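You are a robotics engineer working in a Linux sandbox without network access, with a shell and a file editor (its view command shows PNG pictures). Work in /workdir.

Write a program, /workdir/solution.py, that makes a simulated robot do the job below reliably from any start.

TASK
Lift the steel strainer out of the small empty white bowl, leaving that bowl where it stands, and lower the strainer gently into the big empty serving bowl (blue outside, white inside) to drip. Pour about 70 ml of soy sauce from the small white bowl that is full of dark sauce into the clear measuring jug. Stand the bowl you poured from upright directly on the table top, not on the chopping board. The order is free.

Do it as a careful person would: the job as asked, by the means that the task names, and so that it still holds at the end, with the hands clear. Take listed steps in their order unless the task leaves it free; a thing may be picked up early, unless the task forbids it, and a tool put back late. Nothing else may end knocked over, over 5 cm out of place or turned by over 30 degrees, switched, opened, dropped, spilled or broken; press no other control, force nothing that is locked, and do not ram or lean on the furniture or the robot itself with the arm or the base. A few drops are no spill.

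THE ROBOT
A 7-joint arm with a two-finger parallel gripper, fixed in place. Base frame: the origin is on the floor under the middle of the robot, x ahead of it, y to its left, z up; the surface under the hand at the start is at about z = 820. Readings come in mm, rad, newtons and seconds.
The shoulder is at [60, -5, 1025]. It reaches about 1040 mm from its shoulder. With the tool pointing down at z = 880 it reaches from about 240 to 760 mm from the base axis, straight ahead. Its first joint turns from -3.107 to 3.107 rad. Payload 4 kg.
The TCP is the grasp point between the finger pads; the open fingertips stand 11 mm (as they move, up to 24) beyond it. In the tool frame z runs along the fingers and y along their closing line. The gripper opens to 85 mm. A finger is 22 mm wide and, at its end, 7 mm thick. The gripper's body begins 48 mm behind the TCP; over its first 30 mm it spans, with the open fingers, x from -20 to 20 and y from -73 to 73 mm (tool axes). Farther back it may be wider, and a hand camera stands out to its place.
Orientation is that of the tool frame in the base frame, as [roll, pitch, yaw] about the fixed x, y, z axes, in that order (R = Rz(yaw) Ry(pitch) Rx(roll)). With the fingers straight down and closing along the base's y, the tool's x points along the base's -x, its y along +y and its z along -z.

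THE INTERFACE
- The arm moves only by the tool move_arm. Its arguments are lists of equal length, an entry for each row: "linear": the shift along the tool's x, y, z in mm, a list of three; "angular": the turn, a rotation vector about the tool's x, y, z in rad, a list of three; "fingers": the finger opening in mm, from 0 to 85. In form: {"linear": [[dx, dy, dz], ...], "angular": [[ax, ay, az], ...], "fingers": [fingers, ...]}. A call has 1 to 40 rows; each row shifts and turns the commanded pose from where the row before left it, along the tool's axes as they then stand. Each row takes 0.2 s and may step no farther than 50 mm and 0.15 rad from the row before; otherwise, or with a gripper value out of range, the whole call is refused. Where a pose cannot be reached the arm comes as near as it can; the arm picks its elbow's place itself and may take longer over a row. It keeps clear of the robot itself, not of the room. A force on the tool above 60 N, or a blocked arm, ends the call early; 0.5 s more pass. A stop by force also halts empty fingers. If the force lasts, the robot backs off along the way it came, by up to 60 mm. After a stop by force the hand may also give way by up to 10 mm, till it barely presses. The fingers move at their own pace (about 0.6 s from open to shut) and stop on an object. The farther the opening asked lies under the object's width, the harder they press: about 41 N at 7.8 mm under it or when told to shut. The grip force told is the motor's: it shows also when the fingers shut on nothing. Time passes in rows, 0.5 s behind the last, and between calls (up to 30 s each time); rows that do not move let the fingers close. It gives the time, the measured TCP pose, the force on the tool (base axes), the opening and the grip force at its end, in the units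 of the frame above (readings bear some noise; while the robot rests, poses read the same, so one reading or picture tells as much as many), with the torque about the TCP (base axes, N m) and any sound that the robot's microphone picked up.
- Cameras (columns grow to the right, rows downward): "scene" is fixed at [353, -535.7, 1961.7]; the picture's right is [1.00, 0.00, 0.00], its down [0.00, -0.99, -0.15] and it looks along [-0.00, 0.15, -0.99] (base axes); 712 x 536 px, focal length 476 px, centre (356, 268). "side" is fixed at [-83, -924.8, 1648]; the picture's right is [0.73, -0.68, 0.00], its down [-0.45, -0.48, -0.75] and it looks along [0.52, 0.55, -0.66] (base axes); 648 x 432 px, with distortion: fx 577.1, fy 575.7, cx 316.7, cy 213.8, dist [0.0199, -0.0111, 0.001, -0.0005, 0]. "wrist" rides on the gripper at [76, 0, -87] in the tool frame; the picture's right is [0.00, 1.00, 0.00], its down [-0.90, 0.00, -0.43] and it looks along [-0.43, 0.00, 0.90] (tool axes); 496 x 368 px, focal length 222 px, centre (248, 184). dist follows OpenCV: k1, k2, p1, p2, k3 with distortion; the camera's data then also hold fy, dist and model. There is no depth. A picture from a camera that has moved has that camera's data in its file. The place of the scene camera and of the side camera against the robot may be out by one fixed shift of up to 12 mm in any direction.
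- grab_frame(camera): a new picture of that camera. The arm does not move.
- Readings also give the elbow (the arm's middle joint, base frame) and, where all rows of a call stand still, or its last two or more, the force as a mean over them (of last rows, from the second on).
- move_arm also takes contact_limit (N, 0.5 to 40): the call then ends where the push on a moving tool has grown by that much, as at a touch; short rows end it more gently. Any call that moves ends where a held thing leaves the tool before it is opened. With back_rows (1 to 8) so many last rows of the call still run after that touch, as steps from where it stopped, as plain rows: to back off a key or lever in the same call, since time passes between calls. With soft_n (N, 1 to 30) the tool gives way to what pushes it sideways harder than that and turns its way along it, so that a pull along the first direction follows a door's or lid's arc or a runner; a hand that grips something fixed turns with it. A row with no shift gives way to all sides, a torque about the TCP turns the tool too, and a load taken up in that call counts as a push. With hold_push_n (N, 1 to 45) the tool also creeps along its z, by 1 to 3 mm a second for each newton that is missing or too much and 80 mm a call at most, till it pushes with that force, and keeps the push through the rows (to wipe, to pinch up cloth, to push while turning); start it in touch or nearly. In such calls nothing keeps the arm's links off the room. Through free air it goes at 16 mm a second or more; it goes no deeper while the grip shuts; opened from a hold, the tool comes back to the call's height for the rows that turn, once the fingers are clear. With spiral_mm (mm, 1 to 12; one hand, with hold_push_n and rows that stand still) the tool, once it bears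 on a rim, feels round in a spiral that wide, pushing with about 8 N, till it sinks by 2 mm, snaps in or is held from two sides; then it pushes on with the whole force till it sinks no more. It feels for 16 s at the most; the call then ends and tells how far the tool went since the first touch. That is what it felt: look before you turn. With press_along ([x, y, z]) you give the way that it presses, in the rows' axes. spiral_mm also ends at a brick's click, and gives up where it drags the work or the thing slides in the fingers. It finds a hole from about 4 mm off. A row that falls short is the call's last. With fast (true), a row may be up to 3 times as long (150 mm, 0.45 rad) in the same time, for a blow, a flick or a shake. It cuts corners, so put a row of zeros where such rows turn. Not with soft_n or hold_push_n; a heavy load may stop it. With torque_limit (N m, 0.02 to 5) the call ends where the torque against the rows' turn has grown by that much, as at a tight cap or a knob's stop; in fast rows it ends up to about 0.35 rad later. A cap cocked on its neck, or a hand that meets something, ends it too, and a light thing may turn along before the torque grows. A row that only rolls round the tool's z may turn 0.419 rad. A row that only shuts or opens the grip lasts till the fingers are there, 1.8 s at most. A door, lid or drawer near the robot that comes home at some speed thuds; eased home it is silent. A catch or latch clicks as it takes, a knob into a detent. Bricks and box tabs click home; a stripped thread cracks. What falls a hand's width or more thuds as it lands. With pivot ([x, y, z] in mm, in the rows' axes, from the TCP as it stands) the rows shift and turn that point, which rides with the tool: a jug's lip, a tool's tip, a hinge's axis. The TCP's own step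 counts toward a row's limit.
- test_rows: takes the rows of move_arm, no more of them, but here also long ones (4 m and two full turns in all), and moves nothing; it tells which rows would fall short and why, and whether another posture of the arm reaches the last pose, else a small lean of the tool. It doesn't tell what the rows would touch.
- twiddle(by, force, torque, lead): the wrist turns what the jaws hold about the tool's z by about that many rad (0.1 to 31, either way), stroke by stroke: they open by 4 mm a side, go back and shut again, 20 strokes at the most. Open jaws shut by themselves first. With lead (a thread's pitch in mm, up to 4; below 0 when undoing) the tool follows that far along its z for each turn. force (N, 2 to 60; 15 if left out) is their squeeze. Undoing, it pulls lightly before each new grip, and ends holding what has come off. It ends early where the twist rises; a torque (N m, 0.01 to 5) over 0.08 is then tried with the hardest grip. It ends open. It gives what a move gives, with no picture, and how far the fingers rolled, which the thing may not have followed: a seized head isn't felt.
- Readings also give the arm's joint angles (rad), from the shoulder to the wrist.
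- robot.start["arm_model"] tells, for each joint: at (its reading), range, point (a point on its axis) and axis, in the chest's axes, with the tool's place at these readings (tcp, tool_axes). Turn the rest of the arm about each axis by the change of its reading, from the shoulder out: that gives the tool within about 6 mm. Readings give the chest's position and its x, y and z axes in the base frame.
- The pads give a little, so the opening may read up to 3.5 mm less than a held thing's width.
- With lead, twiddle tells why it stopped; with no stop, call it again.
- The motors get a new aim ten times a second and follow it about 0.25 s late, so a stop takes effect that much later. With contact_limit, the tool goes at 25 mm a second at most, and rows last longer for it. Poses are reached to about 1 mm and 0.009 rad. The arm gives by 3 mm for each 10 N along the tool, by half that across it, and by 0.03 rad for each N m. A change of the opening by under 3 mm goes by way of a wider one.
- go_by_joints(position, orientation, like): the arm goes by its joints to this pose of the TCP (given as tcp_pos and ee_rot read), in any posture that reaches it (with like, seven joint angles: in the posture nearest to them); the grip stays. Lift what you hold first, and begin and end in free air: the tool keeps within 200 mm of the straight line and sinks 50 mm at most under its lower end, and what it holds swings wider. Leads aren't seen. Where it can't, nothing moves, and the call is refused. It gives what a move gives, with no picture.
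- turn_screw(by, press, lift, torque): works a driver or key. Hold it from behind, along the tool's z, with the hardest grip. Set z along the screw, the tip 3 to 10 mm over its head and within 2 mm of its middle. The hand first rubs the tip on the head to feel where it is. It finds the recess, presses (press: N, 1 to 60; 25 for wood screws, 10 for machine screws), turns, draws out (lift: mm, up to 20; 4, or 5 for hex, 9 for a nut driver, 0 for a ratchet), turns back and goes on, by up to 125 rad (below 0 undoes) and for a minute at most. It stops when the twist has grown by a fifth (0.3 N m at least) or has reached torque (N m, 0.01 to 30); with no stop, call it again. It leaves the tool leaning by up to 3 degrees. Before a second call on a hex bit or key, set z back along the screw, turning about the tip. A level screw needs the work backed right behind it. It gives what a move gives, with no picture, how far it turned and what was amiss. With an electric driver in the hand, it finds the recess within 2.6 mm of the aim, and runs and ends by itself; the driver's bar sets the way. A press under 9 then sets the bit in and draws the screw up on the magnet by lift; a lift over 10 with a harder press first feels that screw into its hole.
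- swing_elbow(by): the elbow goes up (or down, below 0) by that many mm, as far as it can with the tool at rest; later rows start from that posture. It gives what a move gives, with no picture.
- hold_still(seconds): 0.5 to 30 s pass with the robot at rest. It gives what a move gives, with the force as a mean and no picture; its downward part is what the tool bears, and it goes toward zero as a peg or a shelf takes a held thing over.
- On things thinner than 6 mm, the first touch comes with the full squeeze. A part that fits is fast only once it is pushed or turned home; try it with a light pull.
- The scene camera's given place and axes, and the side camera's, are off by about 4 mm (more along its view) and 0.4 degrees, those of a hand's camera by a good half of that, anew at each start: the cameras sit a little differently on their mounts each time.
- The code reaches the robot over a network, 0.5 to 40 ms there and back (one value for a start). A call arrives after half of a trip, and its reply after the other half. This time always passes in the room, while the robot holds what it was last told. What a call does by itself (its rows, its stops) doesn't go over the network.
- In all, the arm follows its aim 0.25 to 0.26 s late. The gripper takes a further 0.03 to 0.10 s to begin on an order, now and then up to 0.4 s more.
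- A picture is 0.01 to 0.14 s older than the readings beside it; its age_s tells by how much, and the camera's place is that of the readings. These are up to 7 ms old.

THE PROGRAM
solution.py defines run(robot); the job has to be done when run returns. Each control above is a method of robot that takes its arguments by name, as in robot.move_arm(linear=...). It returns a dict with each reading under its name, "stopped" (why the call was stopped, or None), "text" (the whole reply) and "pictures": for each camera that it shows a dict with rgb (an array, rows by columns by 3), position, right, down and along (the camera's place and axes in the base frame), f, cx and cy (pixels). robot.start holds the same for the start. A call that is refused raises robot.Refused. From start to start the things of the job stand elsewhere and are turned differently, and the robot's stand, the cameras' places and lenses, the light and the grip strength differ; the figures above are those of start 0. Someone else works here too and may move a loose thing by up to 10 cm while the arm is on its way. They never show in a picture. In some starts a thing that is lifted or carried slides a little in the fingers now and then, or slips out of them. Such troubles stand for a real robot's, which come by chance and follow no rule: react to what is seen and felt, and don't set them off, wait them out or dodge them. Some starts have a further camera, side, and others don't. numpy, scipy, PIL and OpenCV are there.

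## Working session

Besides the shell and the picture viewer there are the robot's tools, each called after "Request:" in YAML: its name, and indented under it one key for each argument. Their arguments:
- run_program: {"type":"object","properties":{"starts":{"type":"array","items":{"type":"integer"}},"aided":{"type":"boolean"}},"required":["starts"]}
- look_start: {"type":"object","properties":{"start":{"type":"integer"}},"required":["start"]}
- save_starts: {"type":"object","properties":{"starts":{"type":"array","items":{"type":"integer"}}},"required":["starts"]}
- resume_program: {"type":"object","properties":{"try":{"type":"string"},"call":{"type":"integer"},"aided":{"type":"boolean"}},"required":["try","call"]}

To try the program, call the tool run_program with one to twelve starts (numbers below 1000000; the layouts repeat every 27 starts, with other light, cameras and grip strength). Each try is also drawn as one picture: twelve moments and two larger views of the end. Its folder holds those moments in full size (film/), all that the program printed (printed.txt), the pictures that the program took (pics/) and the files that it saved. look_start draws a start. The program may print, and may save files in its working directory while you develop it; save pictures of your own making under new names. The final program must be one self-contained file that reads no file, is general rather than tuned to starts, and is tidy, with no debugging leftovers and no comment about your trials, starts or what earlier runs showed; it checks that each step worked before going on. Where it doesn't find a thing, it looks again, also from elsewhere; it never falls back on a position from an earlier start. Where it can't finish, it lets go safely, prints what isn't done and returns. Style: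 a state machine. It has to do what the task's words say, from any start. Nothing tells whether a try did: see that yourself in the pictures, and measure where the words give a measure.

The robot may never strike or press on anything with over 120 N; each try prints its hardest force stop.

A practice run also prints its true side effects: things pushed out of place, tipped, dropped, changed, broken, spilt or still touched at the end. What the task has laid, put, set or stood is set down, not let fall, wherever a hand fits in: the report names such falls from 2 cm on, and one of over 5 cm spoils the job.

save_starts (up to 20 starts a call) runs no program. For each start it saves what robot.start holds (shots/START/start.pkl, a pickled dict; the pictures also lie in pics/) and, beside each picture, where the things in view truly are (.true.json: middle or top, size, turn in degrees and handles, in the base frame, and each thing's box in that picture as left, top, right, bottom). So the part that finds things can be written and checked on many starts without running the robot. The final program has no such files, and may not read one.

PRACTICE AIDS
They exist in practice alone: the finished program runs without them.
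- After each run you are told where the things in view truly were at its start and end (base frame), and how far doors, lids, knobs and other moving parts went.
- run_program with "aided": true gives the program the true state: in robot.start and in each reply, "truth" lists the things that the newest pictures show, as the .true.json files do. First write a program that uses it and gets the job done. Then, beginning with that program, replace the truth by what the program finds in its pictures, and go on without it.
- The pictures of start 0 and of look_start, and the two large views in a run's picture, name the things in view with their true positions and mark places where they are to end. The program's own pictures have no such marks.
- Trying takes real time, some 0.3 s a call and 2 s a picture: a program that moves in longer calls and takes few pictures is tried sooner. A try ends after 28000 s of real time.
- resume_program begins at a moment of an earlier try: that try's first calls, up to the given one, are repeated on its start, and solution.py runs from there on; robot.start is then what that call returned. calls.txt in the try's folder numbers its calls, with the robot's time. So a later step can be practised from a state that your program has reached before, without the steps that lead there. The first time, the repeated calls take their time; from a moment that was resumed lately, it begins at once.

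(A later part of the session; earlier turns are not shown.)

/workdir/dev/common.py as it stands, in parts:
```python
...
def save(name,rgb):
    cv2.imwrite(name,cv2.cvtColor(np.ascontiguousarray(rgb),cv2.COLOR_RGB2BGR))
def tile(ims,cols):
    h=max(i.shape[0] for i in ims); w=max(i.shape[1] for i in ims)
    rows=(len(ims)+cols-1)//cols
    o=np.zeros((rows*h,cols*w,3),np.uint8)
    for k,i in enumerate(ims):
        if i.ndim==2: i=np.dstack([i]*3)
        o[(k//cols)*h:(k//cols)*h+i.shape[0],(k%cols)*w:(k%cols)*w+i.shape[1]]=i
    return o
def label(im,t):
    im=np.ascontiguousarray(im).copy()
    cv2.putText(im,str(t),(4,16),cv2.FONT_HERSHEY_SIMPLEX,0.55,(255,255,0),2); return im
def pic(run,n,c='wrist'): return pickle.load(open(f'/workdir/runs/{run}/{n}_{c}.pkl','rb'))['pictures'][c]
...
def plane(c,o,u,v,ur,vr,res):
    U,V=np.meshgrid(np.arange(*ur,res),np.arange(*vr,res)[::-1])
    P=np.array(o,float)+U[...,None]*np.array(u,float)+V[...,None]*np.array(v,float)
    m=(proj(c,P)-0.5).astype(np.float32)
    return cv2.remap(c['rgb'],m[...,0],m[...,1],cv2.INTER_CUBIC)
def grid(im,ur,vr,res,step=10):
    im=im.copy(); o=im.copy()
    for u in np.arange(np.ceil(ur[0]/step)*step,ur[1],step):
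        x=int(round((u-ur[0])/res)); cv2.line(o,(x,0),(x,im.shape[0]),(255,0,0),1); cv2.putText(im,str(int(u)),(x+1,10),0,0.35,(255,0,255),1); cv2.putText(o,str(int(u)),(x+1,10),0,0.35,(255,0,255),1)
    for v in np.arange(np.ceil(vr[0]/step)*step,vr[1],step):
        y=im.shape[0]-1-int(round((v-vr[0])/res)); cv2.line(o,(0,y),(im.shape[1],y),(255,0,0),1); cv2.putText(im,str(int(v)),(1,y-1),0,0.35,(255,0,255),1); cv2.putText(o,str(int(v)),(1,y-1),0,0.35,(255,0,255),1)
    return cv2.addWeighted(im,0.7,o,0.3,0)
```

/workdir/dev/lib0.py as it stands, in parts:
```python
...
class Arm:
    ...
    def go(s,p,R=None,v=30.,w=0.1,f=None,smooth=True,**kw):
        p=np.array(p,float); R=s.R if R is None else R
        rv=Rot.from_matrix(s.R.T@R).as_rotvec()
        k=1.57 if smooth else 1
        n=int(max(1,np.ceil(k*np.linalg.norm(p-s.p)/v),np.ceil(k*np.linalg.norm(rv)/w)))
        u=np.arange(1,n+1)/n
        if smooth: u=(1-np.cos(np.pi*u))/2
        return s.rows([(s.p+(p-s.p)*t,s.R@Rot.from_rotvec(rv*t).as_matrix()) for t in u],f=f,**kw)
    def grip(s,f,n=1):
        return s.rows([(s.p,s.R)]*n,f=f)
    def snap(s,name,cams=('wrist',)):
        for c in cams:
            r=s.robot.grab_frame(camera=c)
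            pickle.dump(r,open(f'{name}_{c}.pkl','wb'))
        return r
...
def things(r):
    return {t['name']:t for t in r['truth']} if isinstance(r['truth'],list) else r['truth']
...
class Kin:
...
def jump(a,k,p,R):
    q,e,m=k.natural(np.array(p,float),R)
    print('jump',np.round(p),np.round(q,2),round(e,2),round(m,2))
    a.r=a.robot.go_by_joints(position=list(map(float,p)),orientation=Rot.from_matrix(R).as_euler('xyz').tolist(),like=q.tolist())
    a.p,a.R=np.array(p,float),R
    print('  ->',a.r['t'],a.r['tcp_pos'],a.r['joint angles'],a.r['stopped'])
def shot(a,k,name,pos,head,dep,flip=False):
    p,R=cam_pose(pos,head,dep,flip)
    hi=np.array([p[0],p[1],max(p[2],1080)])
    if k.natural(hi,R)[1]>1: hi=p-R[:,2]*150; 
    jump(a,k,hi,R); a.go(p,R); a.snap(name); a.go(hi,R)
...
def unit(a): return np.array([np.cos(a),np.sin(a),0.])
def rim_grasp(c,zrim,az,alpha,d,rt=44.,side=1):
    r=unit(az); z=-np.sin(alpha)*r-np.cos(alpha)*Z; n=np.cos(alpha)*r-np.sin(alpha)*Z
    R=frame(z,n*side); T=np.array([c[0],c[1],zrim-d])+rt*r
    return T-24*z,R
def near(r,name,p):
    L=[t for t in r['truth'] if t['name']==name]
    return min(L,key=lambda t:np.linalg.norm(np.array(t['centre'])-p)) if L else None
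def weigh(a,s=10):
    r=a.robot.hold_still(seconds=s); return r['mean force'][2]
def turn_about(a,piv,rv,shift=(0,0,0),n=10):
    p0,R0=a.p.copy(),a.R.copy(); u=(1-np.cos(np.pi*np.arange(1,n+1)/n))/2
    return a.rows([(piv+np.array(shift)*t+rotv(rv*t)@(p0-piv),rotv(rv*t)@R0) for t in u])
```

```bash
cd /workdir/dev; head -52 ../runs/006_start24/printed.txt | cut -c1-200 | grep -v "^mv [123][0-9][0-9]"
```

```text
jump [ 320. -409. 1071.] [-1.01  0.22 -0.    1.57 -0.    1.08 -1.57] 0.0 0.96
  -> 3.9 [319.6, -409.2, 1071.0] [-1.056, 0.225, -0.059, 1.559, 0.014, 1.082, -1.576] None
mv 5.2 [ 319.6 -409.1 1071. ] err [-0.  -0.3 -0.1] [0.003 0.002 0.003] F [0.3, 0.3, 0.2] [0.01, 0.01, 0.01] w 30.2 0.1 None [] [-1.056, 0.223, -0.059, 1.56, 0.014, 1.082, -1.578]
mv 7.6 [ 314.  -399.6  909.1] err [ 0.3 -0.1 -0.4] [0.003 0.002 0.003] F [0.4, -0.2, -1.2] [0.01, 0.04, 0.0] w 30.2 0.0 None [] [-1.026, 0.377, -0.021, 1.922, 0.01, 0.567, -1.573]
mv 10.4 [ 319.5 -408.6  871.5] err [-0.1  0.2  0.4] [0.004 0.    0.003] F [-1.0, -0.5, 0.1] [0.0, 0.0, -0.02] w 30.2 0.1 None [] [-1.018, 0.463, -0.01, 1.939, 0.005, 0.464, -1.567]
mv 11.4 [ 319.5 -408.6  871.6] err [-0.1  0.2  0.5] [0.003 0.002 0.003] F [0.0, -0.6, 0.2] [0.0, -0.01, 0.0] w 10.1 0.1 None [] [-1.018, 0.463, -0.01, 1.939, 0.005, 0.464, -1.567]
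mv 12.6 [ 319.7 -408.7  871.7] err [0.1 0.1 0.6] [0.003 0.002 0.003] F [0.9, -0.6, 1.0] [-0.05, -0.02, 0.01] w 5.7 1.5 None [] [-1.018, 0.463, -0.01, 1.939, 0.005, 0.464, -1.567]
mv 13.6 [ 319.7 -408.6  871.7] err [0.1 0.2 0.6] [0.    0.003 0.003] F [-0.8, 1.3, 2.6] [-0.07, 0.06, 0.01] w 5.3 40.7 None [] [-1.014, 0.463, -0.009, 1.941, 0.007, 0.461, -1.571]
{'name': 'small bowl', 'centre': [346.0, -452.0, 841.0], 'size': [102.0, 102.0, 42.0], 'yaw': 17.0, 'tilt': 0, 'foot_top_z': [820.0, 862.0]}
mv 15.8 [ 319.8 -408.8  880.8] err [ 0.2  0.  -0.3] [0.004 0.003 0.003] F [0.8, 0.8, -2.3] [0.1, 0.08, -0.01] w 5.3 39.9 None [] [-1.016, 0.447, -0.009, 1.923, 0.002, 0.497, -1.566]
mv 18.1 [ 319.9 -408.9  931.2] err [  0.3  -0.1 -92.9] [0.001 0.001 0.005] F [-0.2, 0.4, 0.1] [0.0, 0.02, 0.0] w 0.0 25.6 stopped in row 9: the held thing left the tool; the commanded pose is now the 
t: 18.1
tcp_pos: [319.9, -408.9, 931.2]
ee_rot: [-2.864, 0.0, -2.571]
force: [-0.2, 0.4, 0.1]
moment: [0.0, 0.02, 0.0]
width: 0.0
grip_force: 25.6
joint angles: [-1.005, 0.361, 0.005, 1.857, -0.009, 0.646, -1.557]
elbow: [133.5, -130.4, 1421.0]
joints allow a turn about the tool's z of: [2.443, -5.585]
chest position: [-0.0, 0.0, 1024.8]
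chest axes: [[1.0, 0.0, 0.0], [0.0, 1.0, 0.0], [0.0, 0.0, 1.0]]
stopped in row 9: the held thing left the tool; the commanded pose is now the measured one
w1 0.02
{'name': 'small bowl', 'centre': [345.0, -453.0, 841.0], 'size': [102.0, 102.0, 42.0], 'yaw': 19.0, 'tilt': 0, 'foot_top_z': [820.0, 862.0]}
mv 55.2 [ 126.7 -302.3  930.5] err [ 0.3  0.2 -0.7] [ 0.    -0.002  0.003] F [-0.2, 0.2, -0.4] [0.0, 0.01, 0.05] w 0.0 25.5 None [] [-1.155, -0.012, 0.208, 2.346, -0.007, 0.529, -1.55]
{'name': 'small bowl', 'centre': [345.0, -453.0, 841.0], 'size': [102.0, 102.0, 42.0], 'yaw': 19.0, 'tilt': 0, 'foot_top_z': [820.0, 862.0]}
mv 57.8 [ 123.2 -289.2  943.6] err [-0.4  0.6 -0.6] [-0.002  0.002 -0.003] F [0.0, 0.1, 0.8] [0.0, -0.03, -0.04] w 0.0 24.9 None [] [-1.15, 0.033, 0.216, 2.203, -0.009, 0.801, -1.553]
TILT 10 [0.01, -0.06] {'name': 'small bowl', 'centre': [345.0, -453.0, 841.0], 'size': [102.0, 102.0, 42.0], 'yaw': 19.0, 'tilt': 0, 'foot_top_z': [820.0, 862.0]}
mv 85.3 [ 121.8 -286.4  947. ] err [-1.1  0.2 -1.5] [-0.003  0.002  0.001] F [0.2, -0.3, 0.2] [0.0, 0.03, -0.01] w 0.0 25.1 None [] [-1.152, 0.054, 0.222, 2.161, -0.014, 0.873, -1.541]
TILT 13 [0.0, -0.02] {'name': 'small bowl', 'centre': [345.0, -453.0, 841.0], 'size': [102.0, 102.0, 42.0], 'yaw': 19.0, 'tilt': 0, 'foot_top_z': [820.0, 862.0]}
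TILT 15 [0.01, 0.01] {'name': 'small bowl', 'centre': [345.0, -453.0, 841.0], 'size': [102.0, 102.0, 42.0], 'yaw': 19.0, 'tilt': 0, 'foot_top_z': [820.0, 862.0]}
TILT 17 [-0.06, 0.03] {'name': 'small bowl', 'centre': [345.0, -453.0, 841.0], 'size': [102.0, 102.0, 42.0], 'yaw': 19.0, 'tilt': 0, 'foot_top_z': [820.0, 862.0]}
TILT 19 [0.04, 0.09] {'name': 'small bowl', 'centre': [345.0, -453.0, 841.0], 'size': [102.0, 102.0, 42.0], 'yaw': 19.0, 'tilt': 0, 'foot_top_z': [820.0, 862.0]}
TILT 21 [0.05, -0.01] {'name': 'small bowl', 'centre': [345.0, -453.0, 841.0], 'size': [102.0, 102.0, 42.0], 'yaw': 19.0, 'tilt': 0, 'foot_top_z': [820.0, 862.0]}
TILT 23 [-0.11, -0.02] {'name': 'small bowl', 'centre': [345.0, -453.0, 841.0], 'size': [102.0, 102.0, 42.0], 'yaw': 19.0, 'tilt': 0, 'foot_top_z': [820.0, 862.0]}
TILT 25 [-0.09, -0.01] {'name': 'small bowl', 'centre': [345.0, -453.0, 841.0], 'size': [102.0, 102.0, 42.0], 'yaw': 19.0, 'tilt': 0, 'foot_top_z': [820.0, 862.0]}
TILT 27 [0.06, 0.0] {'name': 'small bowl', 'centre': [345.0, -453.0, 841.0], 'size': [102.0, 102.0, 42.0], 'yaw': 19.0, 'tilt': 0, 'foot_top_z': [820.0, 862.0]}
w2 0.02 0.01
{'name': 'small bowl', 'centre': [345.0, -453.0, 841.0], 'size': [102.0, 102.0, 42.0], 'yaw': 19.0, 'tilt': 0, 'foot_top_z': [820.0, 862.0]}
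```

View /workdir/runs/006_start24/film.png

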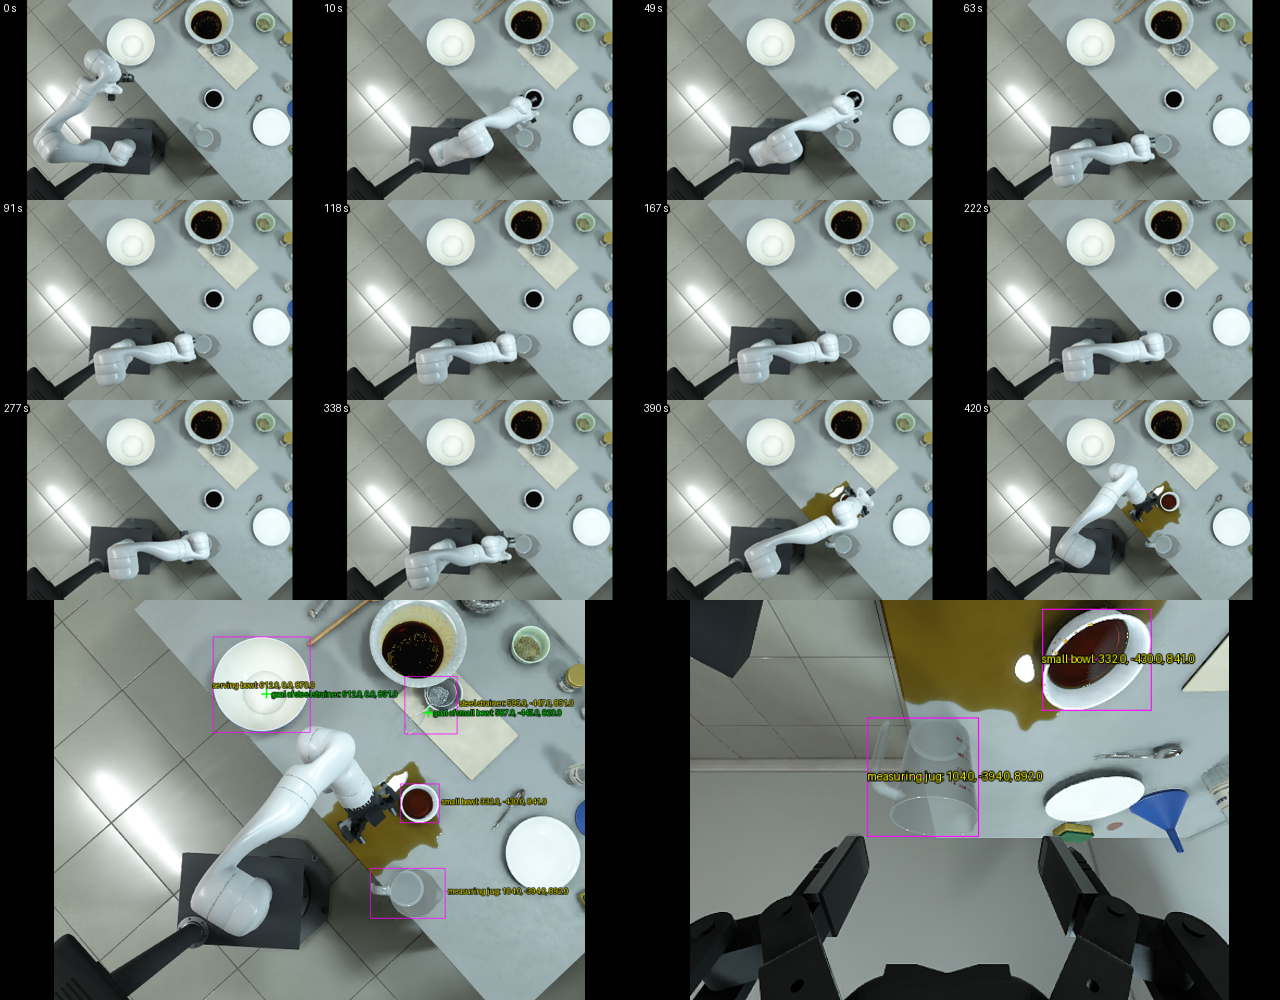

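```bash
cd /workdir; cat dev/lib0.py - > solution.py <<'E'
def run(robot):
    a=Arm(robot); k=Kin(robot.start); T=things(robot.start)
    c=np.array(T['small bowl']['centre'],float); zr=T['small bowl']['foot_top_z'][1]; j=np.array(T['measuring jug']['centre'],float)
    al=np.radians(16)
    for attempt in range(3):
        az=np.arctan2(c[1],c[0]-60)+np.pi
        p,R=rim_grasp(c,zr,az,al,14,rt=44.5)
        if attempt==0: jump(a,k,p+[0,0,200],R)
        a.grip(30)
        a.go(p-R[:,2]*40,R); a.go(p,v=6)
        for f in [10,6,0]:
            a.grip(f)
        a.go(p+[0,0,10],v=2)
        if not a.r['stopped']: a.go(p+[0,0,1015-zr],v=12)
        if not a.r['stopped']: break
        print('LOST'); a.grip(30); a.go(p+[0,0,100]); r=a.snap('lost',('side','wrist')); c=np.array(near(r,'small bowl',c)['centre'])
    print('w1',weigh(a,30)); r=a.snap('up'); print(near(r,'small bowl',c))
    cc=np.array([c[0],c[1],1015.])
    az2=np.arctan2(j[1],j[0]-60)+np.pi
    lip=np.array([j[0],j[1],1015.])+unit(az2)*5
    c2=lip+unit(az2)*51
    turn_about(a,cc,Z*(az2-az),c2-cc,n=30)
    if a.r['stopped']: return
    r=a.snap('over',('side','wrist')); print(near(r,'small bowl',c2))
    axis=np.cross(Z,-unit(az2))
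    th=0
    for t in [10,13,15,17,19,21,23,25,27]:
        turn_about(a,lip,axis*np.radians(t-th),[0,0,-0.6*(t-th)],n=max(4,t-th)); lip=lip+[0,0,-0.6*(t-th)]; th=t
        if a.r['stopped']: return
        r=a.snap(f'p{t}a',('wrist',))
        w=[weigh(a,5),weigh(a,20)]
        r=a.snap(f'p{t}',('wrist',)); print('TILT',t,w,near(r,'small bowl',c2))
    turn_about(a,lip,-axis*np.radians(th),[0,0,0.6*th],n=15)
    print('w2',weigh(a,30),weigh(a,30)); r=a.snap('back',('side','wrist')); print(near(r,'small bowl',c2))
    turn_about(a,c2,Z*(az-az2),cc-c2,n=30)
    if a.r['stopped']: return
    a.go(p+[0,0,10],v=15); a.go(p,v=2); a.grip(10); a.grip(30); a.go(p-R[:,2]*60); a.grip(85)
    shot(a,k,'b3',(c[0],c[1],1015),np.degrees(az)+180,90,True)
    shot(a,k,'j1',(j[0],j[1],1120),np.degrees(az2)+180,90,True)
    shot(a,k,'j2',(j[0]+150,j[1]+150,1050),225,45,False)
E

```

```text
(no output)
```

Request:
run_program:
  starts: [24,12,19]
  aided: true

```text
start 24: the program ran to its end; ended at 410 s after 83 calls; force stops 0; side effects: none; picture: runs/007_start24/film.png
truly, at the start (base frame, mm): steel strainer middle [595.0, -447.0, 851.0], turned 142.0 degrees; serving bowl middle [612.0, 0.0, 870.0], turned -49.0 degrees; small bowl middle [347.0, -452.0, 841.0], turned 18.0 degrees; measuring jug middle [149.0, -407.0, 892.0], turned 40.0 degrees; work table top [587.0, -445.0, 820.0], turned -135.0 degrees
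truly, at the end (base frame, mm): steel strainer middle [595.0, -447.0, 851.0], turned 142.0 degrees; serving bowl middle [612.0, 0.0, 870.0], turned -49.0 degrees; small bowl middle [346.0, -452.0, 841.0], turned 18.0 degrees; measuring jug middle [149.0, -407.0, 892.0], turned 40.0 degrees; work table top [587.0, -445.0, 820.0], turned -135.0 degrees; right table drawer middle [216.0, -520.0, 721.0], slid to 0.0 (shut 0.0, open 320.0)
truly, parts that move: right table drawer slides from 0 (shut) to 320 (open) mm: 0 at the start, 0 to 0 on the way, 0 at the end
r [-0.1  0.3  1.1] [-0.    -0.002 -0.005] F [0.5, 0.4, -1.1] [0.01, 0.03, 0.02] w 5.2 40.1 None [] [-1.0, 0.459, 0.012, 1.944, -0.016, 0.457, -1.559]
mv 383.4 [ 319.5 -408.6  872.3] err [-0.1  0.2  1.2] [-0.    -0.002  0.003] F [-0.1, -0.5, 0.2] [0.03, 0.01, 0.06] w 10.2 0.1 None [] [-1.005, 0.459, 0.005, 1.944, -0.016, 0.457, -1.548]
mv 384.4 [ 319.5 -408.5  872.3] err [-0.1  0.3  1.2] [-0.    -0.002  0.003] F [0.3, -0.4, -0.3] [-0.02, -0.01, -0.02] w 29.8 0.0 None [] [-1.005, 0.459, 0.005, 1.944, -0.016, 0.457, -1.548]
mv 385.7 [ 311.4 -394.3  929.8] err [0.7 0.6 1.1] [-0.002 -0.003  0.003] F [-0.3, -0.2, -0.1] [0.0, 0.02, 0.01] w 29.8 0.1 None [] [-1.023, 0.33, -0.019, 1.916, 0.005, 0.614, -1.569]
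mv 386.9 [ 311.6 -394.3  929. ] err [0.9 0.6 0.3] [-0.    -0.002  0.003] F [0.8, 0.1, -0.1] [0.01, 0.04, -0.02] w 85.1 0.1 None [] [-1.023, 0.33, -0.017, 1.916, 0.003, 0.613, -1.569]
jump [ 330. -426. 1080.] [-1.01  0.16 -0.    1.67 -0.    0.87  0.  ] 0.0 0.86
  -> 392.1 [330.1, -425.3, 1080.5] [-1.014, 0.162, -0.009, 1.665, 0.005, 0.873, 0.0] None
mv 394.7 [ 330.5 -425.   903.5] err [ 0.3  0.6 -0.3] [0.002 0.005 0.002] F [0.9, -0.2, -1.2] [-0.01, 0.02, -0.02] w 85.1 0.1 None [] [-1.0, 0.386, 0.009, 2.011, -0.005, 0.305, 0.007]
mv 397.3 [ 331.1 -425.1 1080.3] err [0.9 0.5 0.3] [-0.     0.004 -0.   ] F [0.1, -0.2, 0.4] [0.0, 0.0, 0.0] w 85.1 0.1 None [] [-0.977, 0.161, 0.031, 1.667, -0.005, 0.873, 0.007]
jump [ 142. -376. 1080.] [-1.36 -0.12 -0.    1.96 -0.    0.86  0.01] 0.0 0.57
  -> 399.0 [142.0, -376.0, 1080.0] [-1.299, -0.124, 0.054, 1.962, 0.01, 0.859, -0.01] None
mv 400.3 [ 143.1 -376.8 1008.6] err [ 0.8 -0.3 -0.2] [ 0.001  0.001 -0.003] F [-0.7, 0.1, -0.2] [-0.02, -0.01, 0.0] w 85.1 0.0 None [] [-1.286, -0.047, 0.068, 2.14, 0.007, 0.607, -0.007]
mv 401.7 [ 142.  -376.6 1080. ] err [-0.3 -0.1  0. ] [ 0.001  0.001 -0.003] F [-0.3, -0.2, 0.0] [-0.02, -0.02, 0.03] w 85.1 0.1 None [] [-1.271, -0.124, 0.079, 1.96, 0.016, 0.86, -0.014]
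jump [ 228. -328. 1080.] [-0.82  0.11  0.    1.69  0.35  1.34  1.52] 0.0 0.7
  -> 406.8 [227.3, -327.7, 1080.3] [-0.806, 0.108, 0.009, 1.693, 0.353, 1.347, 1.52] None
mv 408.3 [ 227.4 -329.2  992.4] err [-0.4 -1.  -1.1] [-0.001  0.006 -0.005] F [0.7, 0.5, 0.3] [0.0, 0.04, 0.01] w 85.1 0.1 None [] [-0.799, 0.188, 0.021, 1.895, 0.387, 1.084, 1.414]
mv 409.9 [ 228.6 -329.  1080. ] err [ 0.8 -0.8  0. ] [-0.003 -0.002 -0.   ] F [-0.3, -0.2, -0.1] [0.0, 0.0, -0.02] w 85.1 0.0 None [] [-0.796, 0.106, 0.024, 1.693, 0.349, 1.342, 1.522]

start 12: the program ran to its end; ended at 409 s after 83 calls; force stops 0; side effects: none; picture: runs/007_start12/film.png
truly, at the start (base frame, mm): steel strainer middle [489.0, -411.0, 851.0], turned 142.0 degrees; serving bowl middle [394.0, -134.0, 870.0], turned -43.0 degrees; small bowl middle [302.0, -423.0, 841.0], turned -35.0 degrees; measuring jug middle [48.0, -484.0, 892.0], turned 121.0 degrees; work table top [481.0, -410.0, 820.0], turned -135.0 degrees
truly, at the end (base frame, mm): steel strainer middle [489.0, -411.0, 851.0], turned 142.0 degrees; serving bowl middle [394.0, -134.0, 870.0], turned -43.0 degrees; small bowl middle [301.0, -422.0, 841.0], turned -35.0 degrees; measuring jug middle [48.0, -484.0, 892.0], turned 121.0 degrees; work table top [481.0, -410.0, 820.0], turned -135.0 degrees; teaspoon middle [223.0, -640.0, 827.0], turned -35.0 degrees; side plate middle [110.0, -732.0, 830.0], turned -135.0 degrees; chopping board middle [469.0, -490.0, 822.0], turned 47.0 degrees
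-0.6  0.6  0.7] [ 0.001  0.001 -0.   ] F [-0.7, -0.2, -0.5] [0.06, 0.02, 0.0] w 5.4 20.5 None [] [-1.021, 0.377, 0.045, 2.094, -0.049, 0.393, -1.518]
mv 381.6 [ 276.2 -378.3  872.1] err [-0.4  0.3  1. ] [ 0.003  0.002 -0.   ] F [0.2, 0.2, -1.1] [0.03, 0.0, 0.0] w 10.2 0.0 None [] [-1.021, 0.379, 0.045, 2.091, -0.049, 0.396, -1.518]
mv 382.5 [ 276.2 -378.3  872.1] err [-0.4  0.3  1. ] [ 0.003  0.002 -0.   ] F [-0.4, -0.1, -1.0] [-0.01, -0.01, 0.04] w 30.3 0.0 None [] [-1.021, 0.379, 0.045, 2.091, -0.049, 0.396, -1.518]
mv 383.8 [ 268.7 -364.3  930.4] err [ 0.3 -0.   1.7] [0.001 0.001 0.002] F [-0.3, 0.1, 0.2] [0.02, 0.02, 0.01] w 30.3 0.0 None [] [-0.997, 0.232, 0.072, 2.053, -0.035, 0.579, -1.531]
mv 384.9 [ 268.8 -364.4  930.3] err [ 0.4 -0.1  1.6] [0.001 0.001 0.002] F [0.1, -0.3, 0.1] [0.01, 0.0, 0.01] w 85.2 0.0 None [] [-0.997, 0.234, 0.07, 2.053, -0.035, 0.579, -1.531]
jump [ 286. -396. 1080.] [-1.06  0.05 -0.    1.8  -0.    0.85  0.01] 0.0 0.73
  -> 390.1 [286.6, -396.0, 1079.9] [-1.152, 0.051, -0.099, 1.798, 0.003, 0.846, -0.002] None
mv 392.7 [ 287.1 -394.7  903.7] err [ 0.6  1.2 -0.1] [ 0.001 -0.003 -0.001] F [0.3, -0.1, 0.4] [0.03, -0.04, 0.0] w 85.2 0.0 None [] [-1.056, 0.298, -0.002, 2.161, -0.01, 0.237, 0.009]
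mv 395.2 [ 286.6 -395.  1080.5] err [0.1 0.9 0.5] [-0.001 -0.004 -0.001] F [0.3, 0.0, 0.2] [0.02, 0.01, -0.01] w 85.2 0.0 None [] [-1.035, 0.045, 0.023, 1.801, -0.007, 0.848, 0.005]
jump [  49. -453. 1080.] [-1.6   0.04 -0.    1.81 -0.    0.85  0.01] 0.0 0.72
  -> 397.3 [48.7, -452.4, 1079.8] [-1.536, 0.04, 0.07, 1.806, -0.01, 0.853, 0.012] None
mv 398.8 [  48.6 -452.7 1009.2] err [-0.2  0.   0.4] [ 0.002 -0.001  0.001] F [0.2, 0.1, 0.0] [0.0, -0.01, -0.02] w 85.2 0.0 None [] [-1.525, 0.108, 0.084, 1.974, -0.024, 0.616, 0.028]
mv 400.2 [  48.6 -452.4 1082.2] err [-0.2  0.3  2.2] [0.001 0.    0.002] F [0.4, 0.6, 0.3] [-0.02, 0.01, -0.02] w 85.2 0.1 None [] [-1.504, 0.037, 0.099, 1.803, -0.01, 0.86, 0.016]
jump [ 127. -405. 1080.] [-1.18  0.13  0.    1.67  0.34  1.23  1.87] 0.0 0.81
  -> 406.2 [127.0, -405.0, 1079.8] [-1.201, 0.129, -0.03, 1.667, 0.339, 1.23, 1.862] None
mv 407.8 [ 126.8 -404.8  993.4] err [ 0.   0.4 -0.1] [ 0.001  0.001 -0.001] F [0.4, -0.4, -0.3] [0.01, 0.02, -0.01] w 85.2 0.1 None [] [-1.185, 0.204, -0.012, 1.871, 0.389, 0.972, 1.752]
mv 409.3 [ 126.4 -405.7 1080.8] err [-0.4 -0.5  0.8] [-0.    -0.002  0.   ] F [0.9, -0.2, 0.1] [-0.02, -0.05, 0.02] w 85.2 0.0 None [] [-1.185, 0.129, -0.009, 1.665, 0.335, 1.232, 1.868]

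start 19: the program ran to its end; ended at 417 s after 83 calls; force stops 0; side effects: none; picture: runs/007_start19/film.png
truly, at the start (base frame, mm): steel strainer middle [631.0, -411.0, 851.0], turned 142.0 degrees; serving bowl middle [556.0, -31.0, 870.0], turned 47.0 degrees; small bowl middle [414.0, -451.0, 841.0], turned 167.0 degrees; measuring jug middle [320.0, -241.0, 892.0], turned -90.0 degrees; work table top [622.0, -410.0, 820.0], turned -135.0 degrees
truly, at the end (base frame, mm): steel strainer middle [631.0, -411.0, 851.0], turned 142.0 degrees; serving bowl middle [556.0, -31.0, 870.0], turned 47.0 degrees; small bowl middle [414.0, -450.0, 841.0], turned 168.0 degrees; measuring jug middle [320.0, -241.0, 892.0], turned -90.0 degrees; work table top [622.0, -410.0, 820.0], turned -135.0 degrees
truly, parts that move: right table drawer slides from 0 (shut) to 320 (open) mm: 0 at the start, 0 to 0 on the way, 0 at the end
 [-0.001 -0.001 -0.001] F [0.8, -0.5, -1.0] [0.05, 0.07, 0.02] w 5.4 30.5 None [] [-0.738, 0.529, 0.239, 1.826, -0.251, 0.529, -1.347]
mv 392.3 [ 383.2 -409.9  871.7] err [0.8 0.9 0.6] [-0.001 -0.001 -0.001] F [0.2, 0.1, -0.3] [-0.01, 0.03, -0.02] w 9.9 0.1 None [] [-0.738, 0.529, 0.239, 1.826, -0.253, 0.531, -1.347]
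mv 393.2 [ 383.2 -409.9  871.7] err [0.8 0.9 0.6] [-0.001 -0.001 -0.001] F [0.8, -0.4, -0.1] [0.04, 0.0, -0.01] w 30.2 0.0 None [] [-0.738, 0.529, 0.239, 1.826, -0.253, 0.529, -1.347]
mv 394.6 [ 372.2 -397.9  928.9] err [-0.  -0.1  0.2] [-0.001 -0.001 -0.001] F [-0.5, -0.4, 0.1] [0.0, -0.04, -0.01] w 30.2 0.0 None [] [-0.695, 0.408, 0.293, 1.805, -0.204, 0.67, -1.384]
mv 395.9 [ 372.3 -398.   929. ] err [ 0.1 -0.2  0.3] [-0.001 -0.001 -0.001] F [-0.4, 0.3, -1.1] [0.01, -0.02, -0.02] w 85.4 0.0 None [] [-0.695, 0.408, 0.293, 1.805, -0.204, 0.67, -1.384]
jump [ 395. -426. 1080.] [-0.91  0.25 -0.    1.56 -0.    0.89  0.  ] 0.0 0.97
  -> 400.6 [394.9, -426.0, 1079.9] [-0.918, 0.246, -0.014, 1.56, 0.005, 0.887, -0.007] None
mv 403.1 [ 394.5 -426.   903.4] err [-0.2  0.4 -0.4] [-0.001 -0.003 -0.003] F [0.2, -0.5, 0.9] [-0.03, 0.03, 0.01] w 85.4 0.0 None [] [-0.908, 0.452, 0.0, 1.895, -0.002, 0.347, 0.0]
mv 405.7 [ 393.9 -425.2 1079.9] err [-0.8  1.2 -0.1] [-0.003 -0.001 -0.004] F [0.0, 0.4, -0.8] [-0.03, 0.01, -0.01] w 85.4 0.0 None [] [-0.894, 0.243, 0.019, 1.566, -0.007, 0.887, 0.005]
jump [ 297. -220. 1080.] [-0.75 -0.28 -0.    2.07 -0.    0.9   0.01] 0.0 0.46
  -> 407.7 [297.1, -219.9, 1080.1] [-0.757, -0.281, -0.007, 2.075, 0.002, 0.901, 0.002] None
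mv 409.0 [ 296.3 -219.7 1009.6] err [-0.8  0.   0.8] [-0.002  0.003 -0.001] F [1.1, 0.0, 0.3] [-0.02, -0.04, 0.03] w 85.4 0.1 None [] [-0.752, -0.209, -0.002, 2.267, 0.005, 0.642, -0.002]
mv 410.4 [ 297.4 -221.  1080.7] err [ 0.3 -1.3  0.7] [-0.003  0.001 -0.003] F [0.4, -0.8, -0.2] [0.02, -0.01, -0.01] w 85.4 0.1 None [] [-0.742, -0.278, 0.007, 2.072, 0.007, 0.904, -0.003]
jump [ 399. -162. 1080.] [-0.22  0.27  0.    1.49  0.29  1.57  0.97] 0.0 0.47
  -> 413.8 [398.9, -161.6, 1080.1] [-0.225, 0.271, -0.014, 1.487, 0.29, 1.573, 0.974] None
mv 415.4 [ 398.1 -161.6  993.3] err [-0.7  0.6 -0.2] [-0.001  0.     0.002] F [0.0, -0.2, 0.1] [-0.03, 0.02, -0.02] w 85.4 0.1 None [] [-0.225, 0.335, -0.014, 1.688, 0.3, 1.319, 0.894]
mv 416.9 [ 398.8 -161.2 1080.4] err [0.  1.  0.4] [ 0.001 -0.003  0.002] F [0.4, 0.0, 0.5] [-0.02, 0.0, 0.01] w 85.4 0.1 None [] [-0.225, 0.269, -0.014, 1.489, 0.288, 1.573, 0.972]
```

```bash
cd /workdir/dev; for s in 24 12 19; do grep -v "^mv\|jump\|->" ../runs/007_start$s/printed.txt | cut -c1-200 | sed "s/'name': 'small bowl', //; s/'size': .102.0, 102.0, 42.0., //"; done;  python3 -c "
from common import *
R='007_start24'
ims=[label(pic(R,n)['rgb'],n) for n in ['over','p13','p15','p17a','p19a','p21a','p23a','p27a','p27','back','j1','j2']]
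save('t.png',tile(ims,4))
"
```

```text
w1 -2.17
{'centre': [346.0, -452.0, 993.0], 'yaw': 18.0, 'tilt': 1, 'foot_top_z': [971.0, 1015.0]}
{'centre': [136.0, -352.0, 993.0], 'yaw': -3.0, 'tilt': 1, 'foot_top_z': [971.0, 1015.0]}
TILT 10 [-2.12, -2.18] {'centre': [136.0, -349.0, 996.0], 'yaw': -2.0, 'tilt': 11, 'foot_top_z': [964.0, 1029.0]}
TILT 13 [-2.2, -2.17] {'centre': [135.0, -349.0, 998.0], 'yaw': -2.0, 'tilt': 14, 'foot_top_z': [962.0, 1033.0]}
TILT 15 [-2.23, -2.19] {'centre': [136.0, -348.0, 998.0], 'yaw': -2.0, 'tilt': 16, 'foot_top_z': [961.0, 1035.0]}
TILT 17 [-2.12, -2.08] {'centre': [135.0, -348.0, 999.0], 'yaw': -2.0, 'tilt': 18, 'foot_top_z': [960.0, 1038.0]}
TILT 19 [-1.95, -1.97] {'centre': [135.0, -347.0, 1000.0], 'yaw': -2.0, 'tilt': 20, 'foot_top_z': [960.0, 1041.0]}
TILT 21 [-1.85, -1.86] {'centre': [135.0, -348.0, 1001.0], 'yaw': -1.0, 'tilt': 22, 'foot_top_z': [959.0, 1044.0]}
TILT 23 [-1.78, -1.79] {'centre': [135.0, -347.0, 1001.0], 'yaw': -1.0, 'tilt': 23, 'foot_top_z': [958.0, 1045.0]}
TILT 25 [-1.67, -1.58] {'centre': [136.0, -347.0, 1003.0], 'yaw': -1.0, 'tilt': 25, 'foot_top_z': [957.0, 1048.0]}
TILT 27 [-1.52, -1.49] {'centre': [136.0, -348.0, 1004.0], 'yaw': -1.0, 'tilt': 27, 'foot_top_z': [957.0, 1051.0]}
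w2 -1.58 -1.58
{'centre': [137.0, -352.0, 994.0], 'yaw': -2.0, 'tilt': 1, 'foot_top_z': [972.0, 1016.0]}
w1 -2.09
{'centre': [302.0, -422.0, 994.0], 'yaw': -35.0, 'tilt': 1, 'foot_top_z': [972.0, 1016.0]}
{'centre': [50.0, -427.0, 994.0], 'yaw': -66.0, 'tilt': 1, 'foot_top_z': [972.0, 1016.0]}
TILT 10 [-2.14, -2.17] {'centre': [49.0, -425.0, 997.0], 'yaw': -66.0, 'tilt': 11, 'foot_top_z': [964.0, 1030.0]}
TILT 13 [-2.01, -2.22] {'centre': [50.0, -423.0, 999.0], 'yaw': -66.0, 'tilt': 13, 'foot_top_z': [962.0, 1035.0]}
TILT 15 [-2.19, -2.13] {'centre': [50.0, -423.0, 999.0], 'yaw': -65.0, 'tilt': 16, 'foot_top_z': [961.0, 1038.0]}
TILT 17 [-2.05, -2.16] {'centre': [50.0, -423.0, 1000.0], 'yaw': -65.0, 'tilt': 18, 'foot_top_z': [959.0, 1041.0]}
TILT 19 [-2.12, -2.0] {'centre': [50.0, -423.0, 1001.0], 'yaw': -65.0, 'tilt': 20, 'foot_top_z': [958.0, 1043.0]}
TILT 21 [-1.89, -1.77] {'centre': [50.0, -423.0, 1002.0], 'yaw': -64.0, 'tilt': 21, 'foot_top_z': [957.0, 1046.0]}
TILT 23 [-1.71, -1.77] {'centre': [50.0, -423.0, 1002.0], 'yaw': -64.0, 'tilt': 24, 'foot_top_z': [956.0, 1049.0]}
TILT 25 [-1.74, -1.68] {'centre': [49.0, -423.0, 1004.0], 'yaw': -64.0, 'tilt': 25, 'foot_top_z': [956.0, 1052.0]}
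TILT 27 [-1.54, -1.46] {'centre': [50.0, -423.0, 1004.0], 'yaw': -63.0, 'tilt': 27, 'foot_top_z': [954.0, 1054.0]}
w2 -1.49 -1.51
{'centre': [50.0, -427.0, 994.0], 'yaw': -66.0, 'tilt': 1, 'foot_top_z': [972.0, 1016.0]}
w1 -2.12
{'centre': [414.0, -450.0, 994.0], 'yaw': 168.0, 'tilt': 0, 'foot_top_z': [973.0, 1016.0]}
{'centre': [278.0, -204.0, 994.0], 'yaw': 177.0, 'tilt': 0, 'foot_top_z': [973.0, 1016.0]}
TILT 10 [-2.18, -2.13] {'centre': [276.0, -201.0, 998.0], 'yaw': 177.0, 'tilt': 10, 'foot_top_z': [964.0, 1031.0]}
TILT 13 [-2.11, -2.12] {'centre': [275.0, -201.0, 999.0], 'yaw': 177.0, 'tilt': 13, 'foot_top_z': [962.0, 1036.0]}
TILT 15 [-2.21, -2.15] {'centre': [275.0, -200.0, 998.0], 'yaw': 178.0, 'tilt': 15, 'foot_top_z': [959.0, 1038.0]}
TILT 17 [-2.21, -2.14] {'centre': [276.0, -201.0, 1000.0], 'yaw': 178.0, 'tilt': 17, 'foot_top_z': [959.0, 1041.0]}
TILT 19 [-2.06, -2.08] {'centre': [276.0, -200.0, 1001.0], 'yaw': 178.0, 'tilt': 19, 'foot_top_z': [958.0, 1045.0]}
TILT 21 [-1.94, -1.9] {'centre': [276.0, -200.0, 1002.0], 'yaw': 179.0, 'tilt': 21, 'foot_top_z': [957.0, 1047.0]}
TILT 23 [-1.73, -1.81] {'centre': [276.0, -200.0, 1003.0], 'yaw': 179.0, 'tilt': 23, 'foot_top_z': [955.0, 1050.0]}
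TILT 25 [-1.75, -1.71] {'centre': [275.0, -200.0, 1004.0], 'yaw': 179.0, 'tilt': 25, 'foot_top_z': [954.0, 1053.0]}
TILT 27 [-1.73, -1.6] {'centre': [275.0, -200.0, 1004.0], 'yaw': -180.0, 'tilt': 27, 'foot_top_z': [952.0, 1055.0]}
w2 -1.55 -1.52
{'centre': [278.0, -203.0, 994.0], 'yaw': 177.0, 'tilt': 0, 'foot_top_z': [973.0, 1016.0]}
```

View /workdir/dev/t.png

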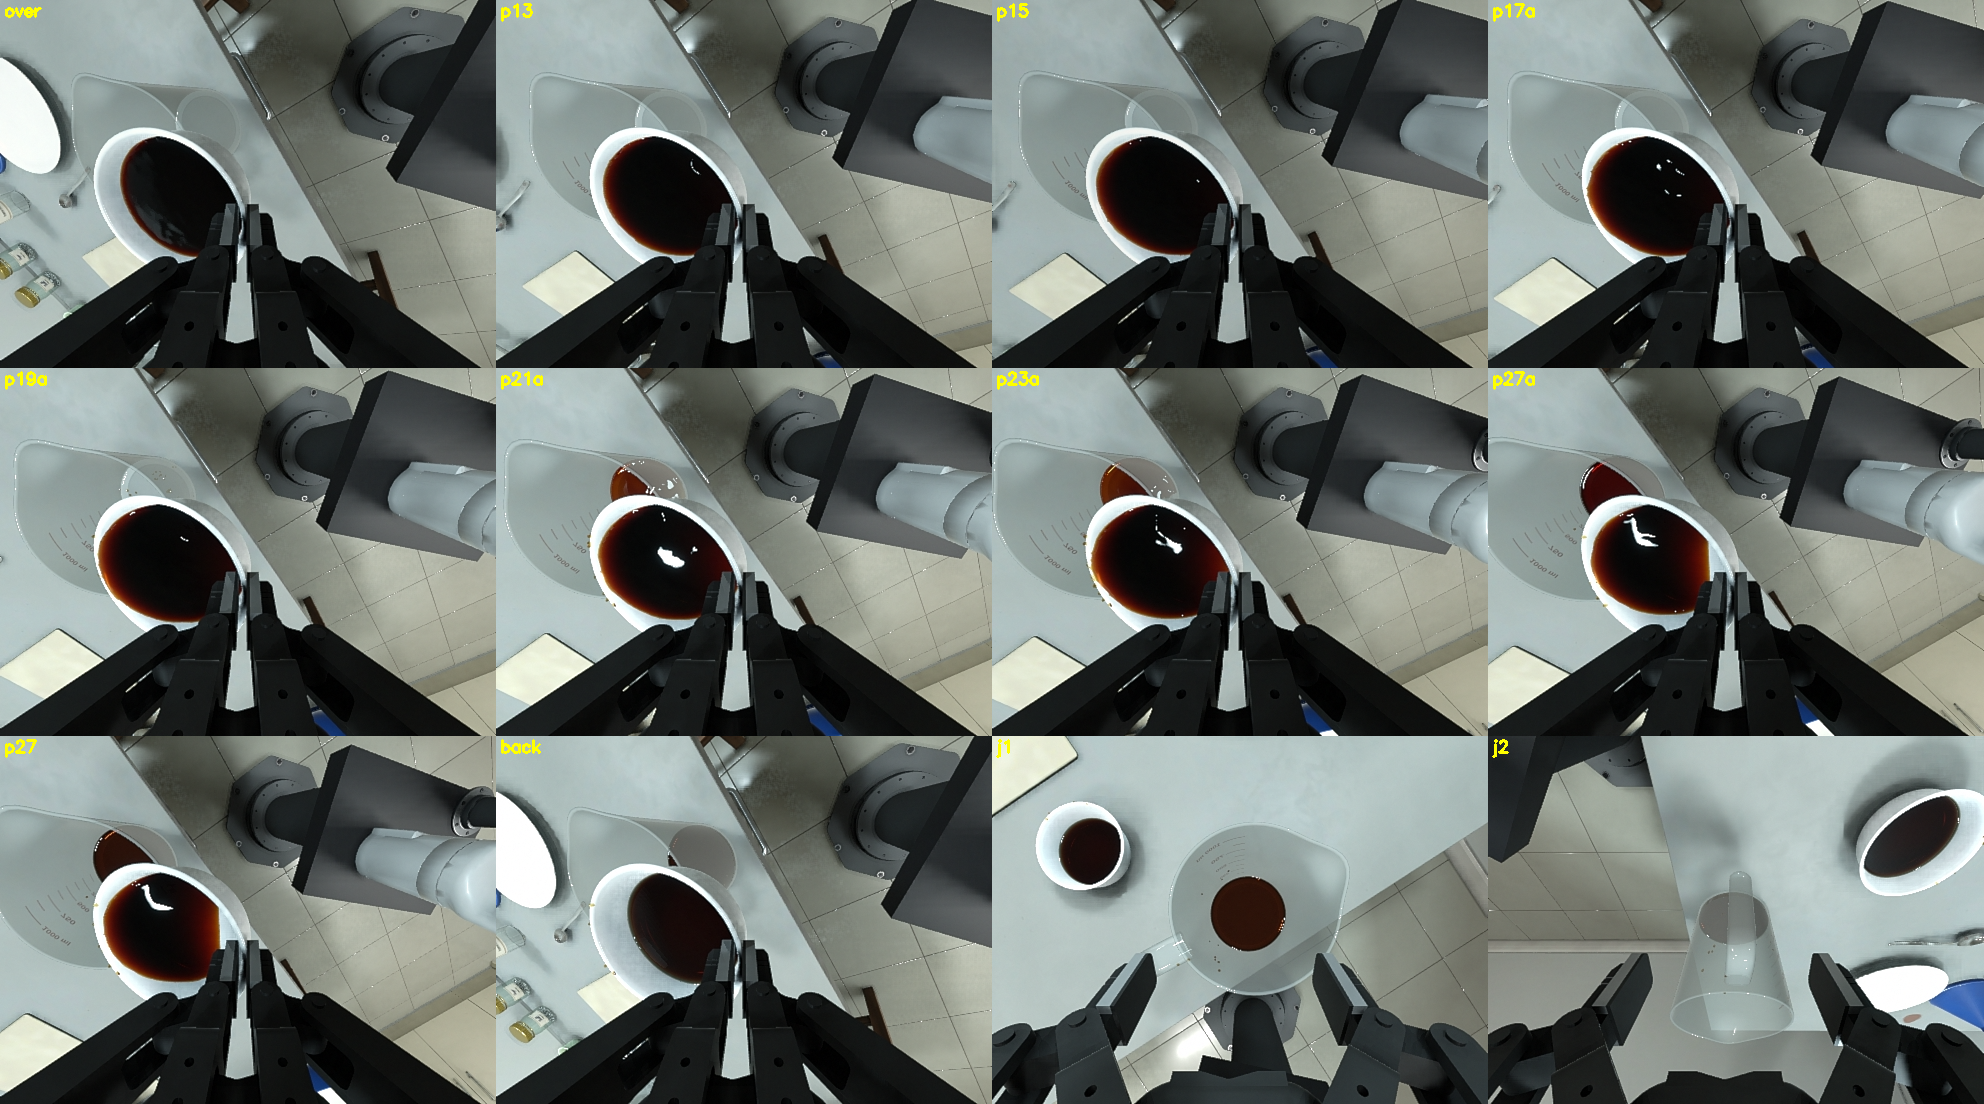

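```bash
cd /workdir/dev; python3 -c "
from common import *
R='004_start24'
ims=[]
def side(c,o,a,step=10):
    o=np.array(o,float); d=o-c['position']; d[2]=0; print(np.linalg.norm(d),c['position'][2]); d/=np.linalg.norm(d); u=np.array([d[1],-d[0],0])
    return grid(plane(c,o,u,[0,0,1],*a),*a,step=step)
ims.append(side(pic(R,'v2'),[612,0,820],((-150,150),(-30,130),0.33)))
ims.append(side(pic(R,'s1'),[747,-397,820],((-150,150),(-30,130),0.33)))
ims.append(side(pic(R,'j2'),[149,-407,820],((-150,150),(-20,160),0.33)))
a=((-110,110),(-90,90),0.3)
ims.append(grid(plane(pic(R,'j1'),[149,-407,965],[np.cos(.698),np.sin(.698),0],[-np.sin(.698),np.cos(.698),0],*a),*a))
save('t.png',tile(ims,2))
"
```

```text
327.8797645479208 930.0
342.22789190830133 934.4
311.09731596399223 929.0
```

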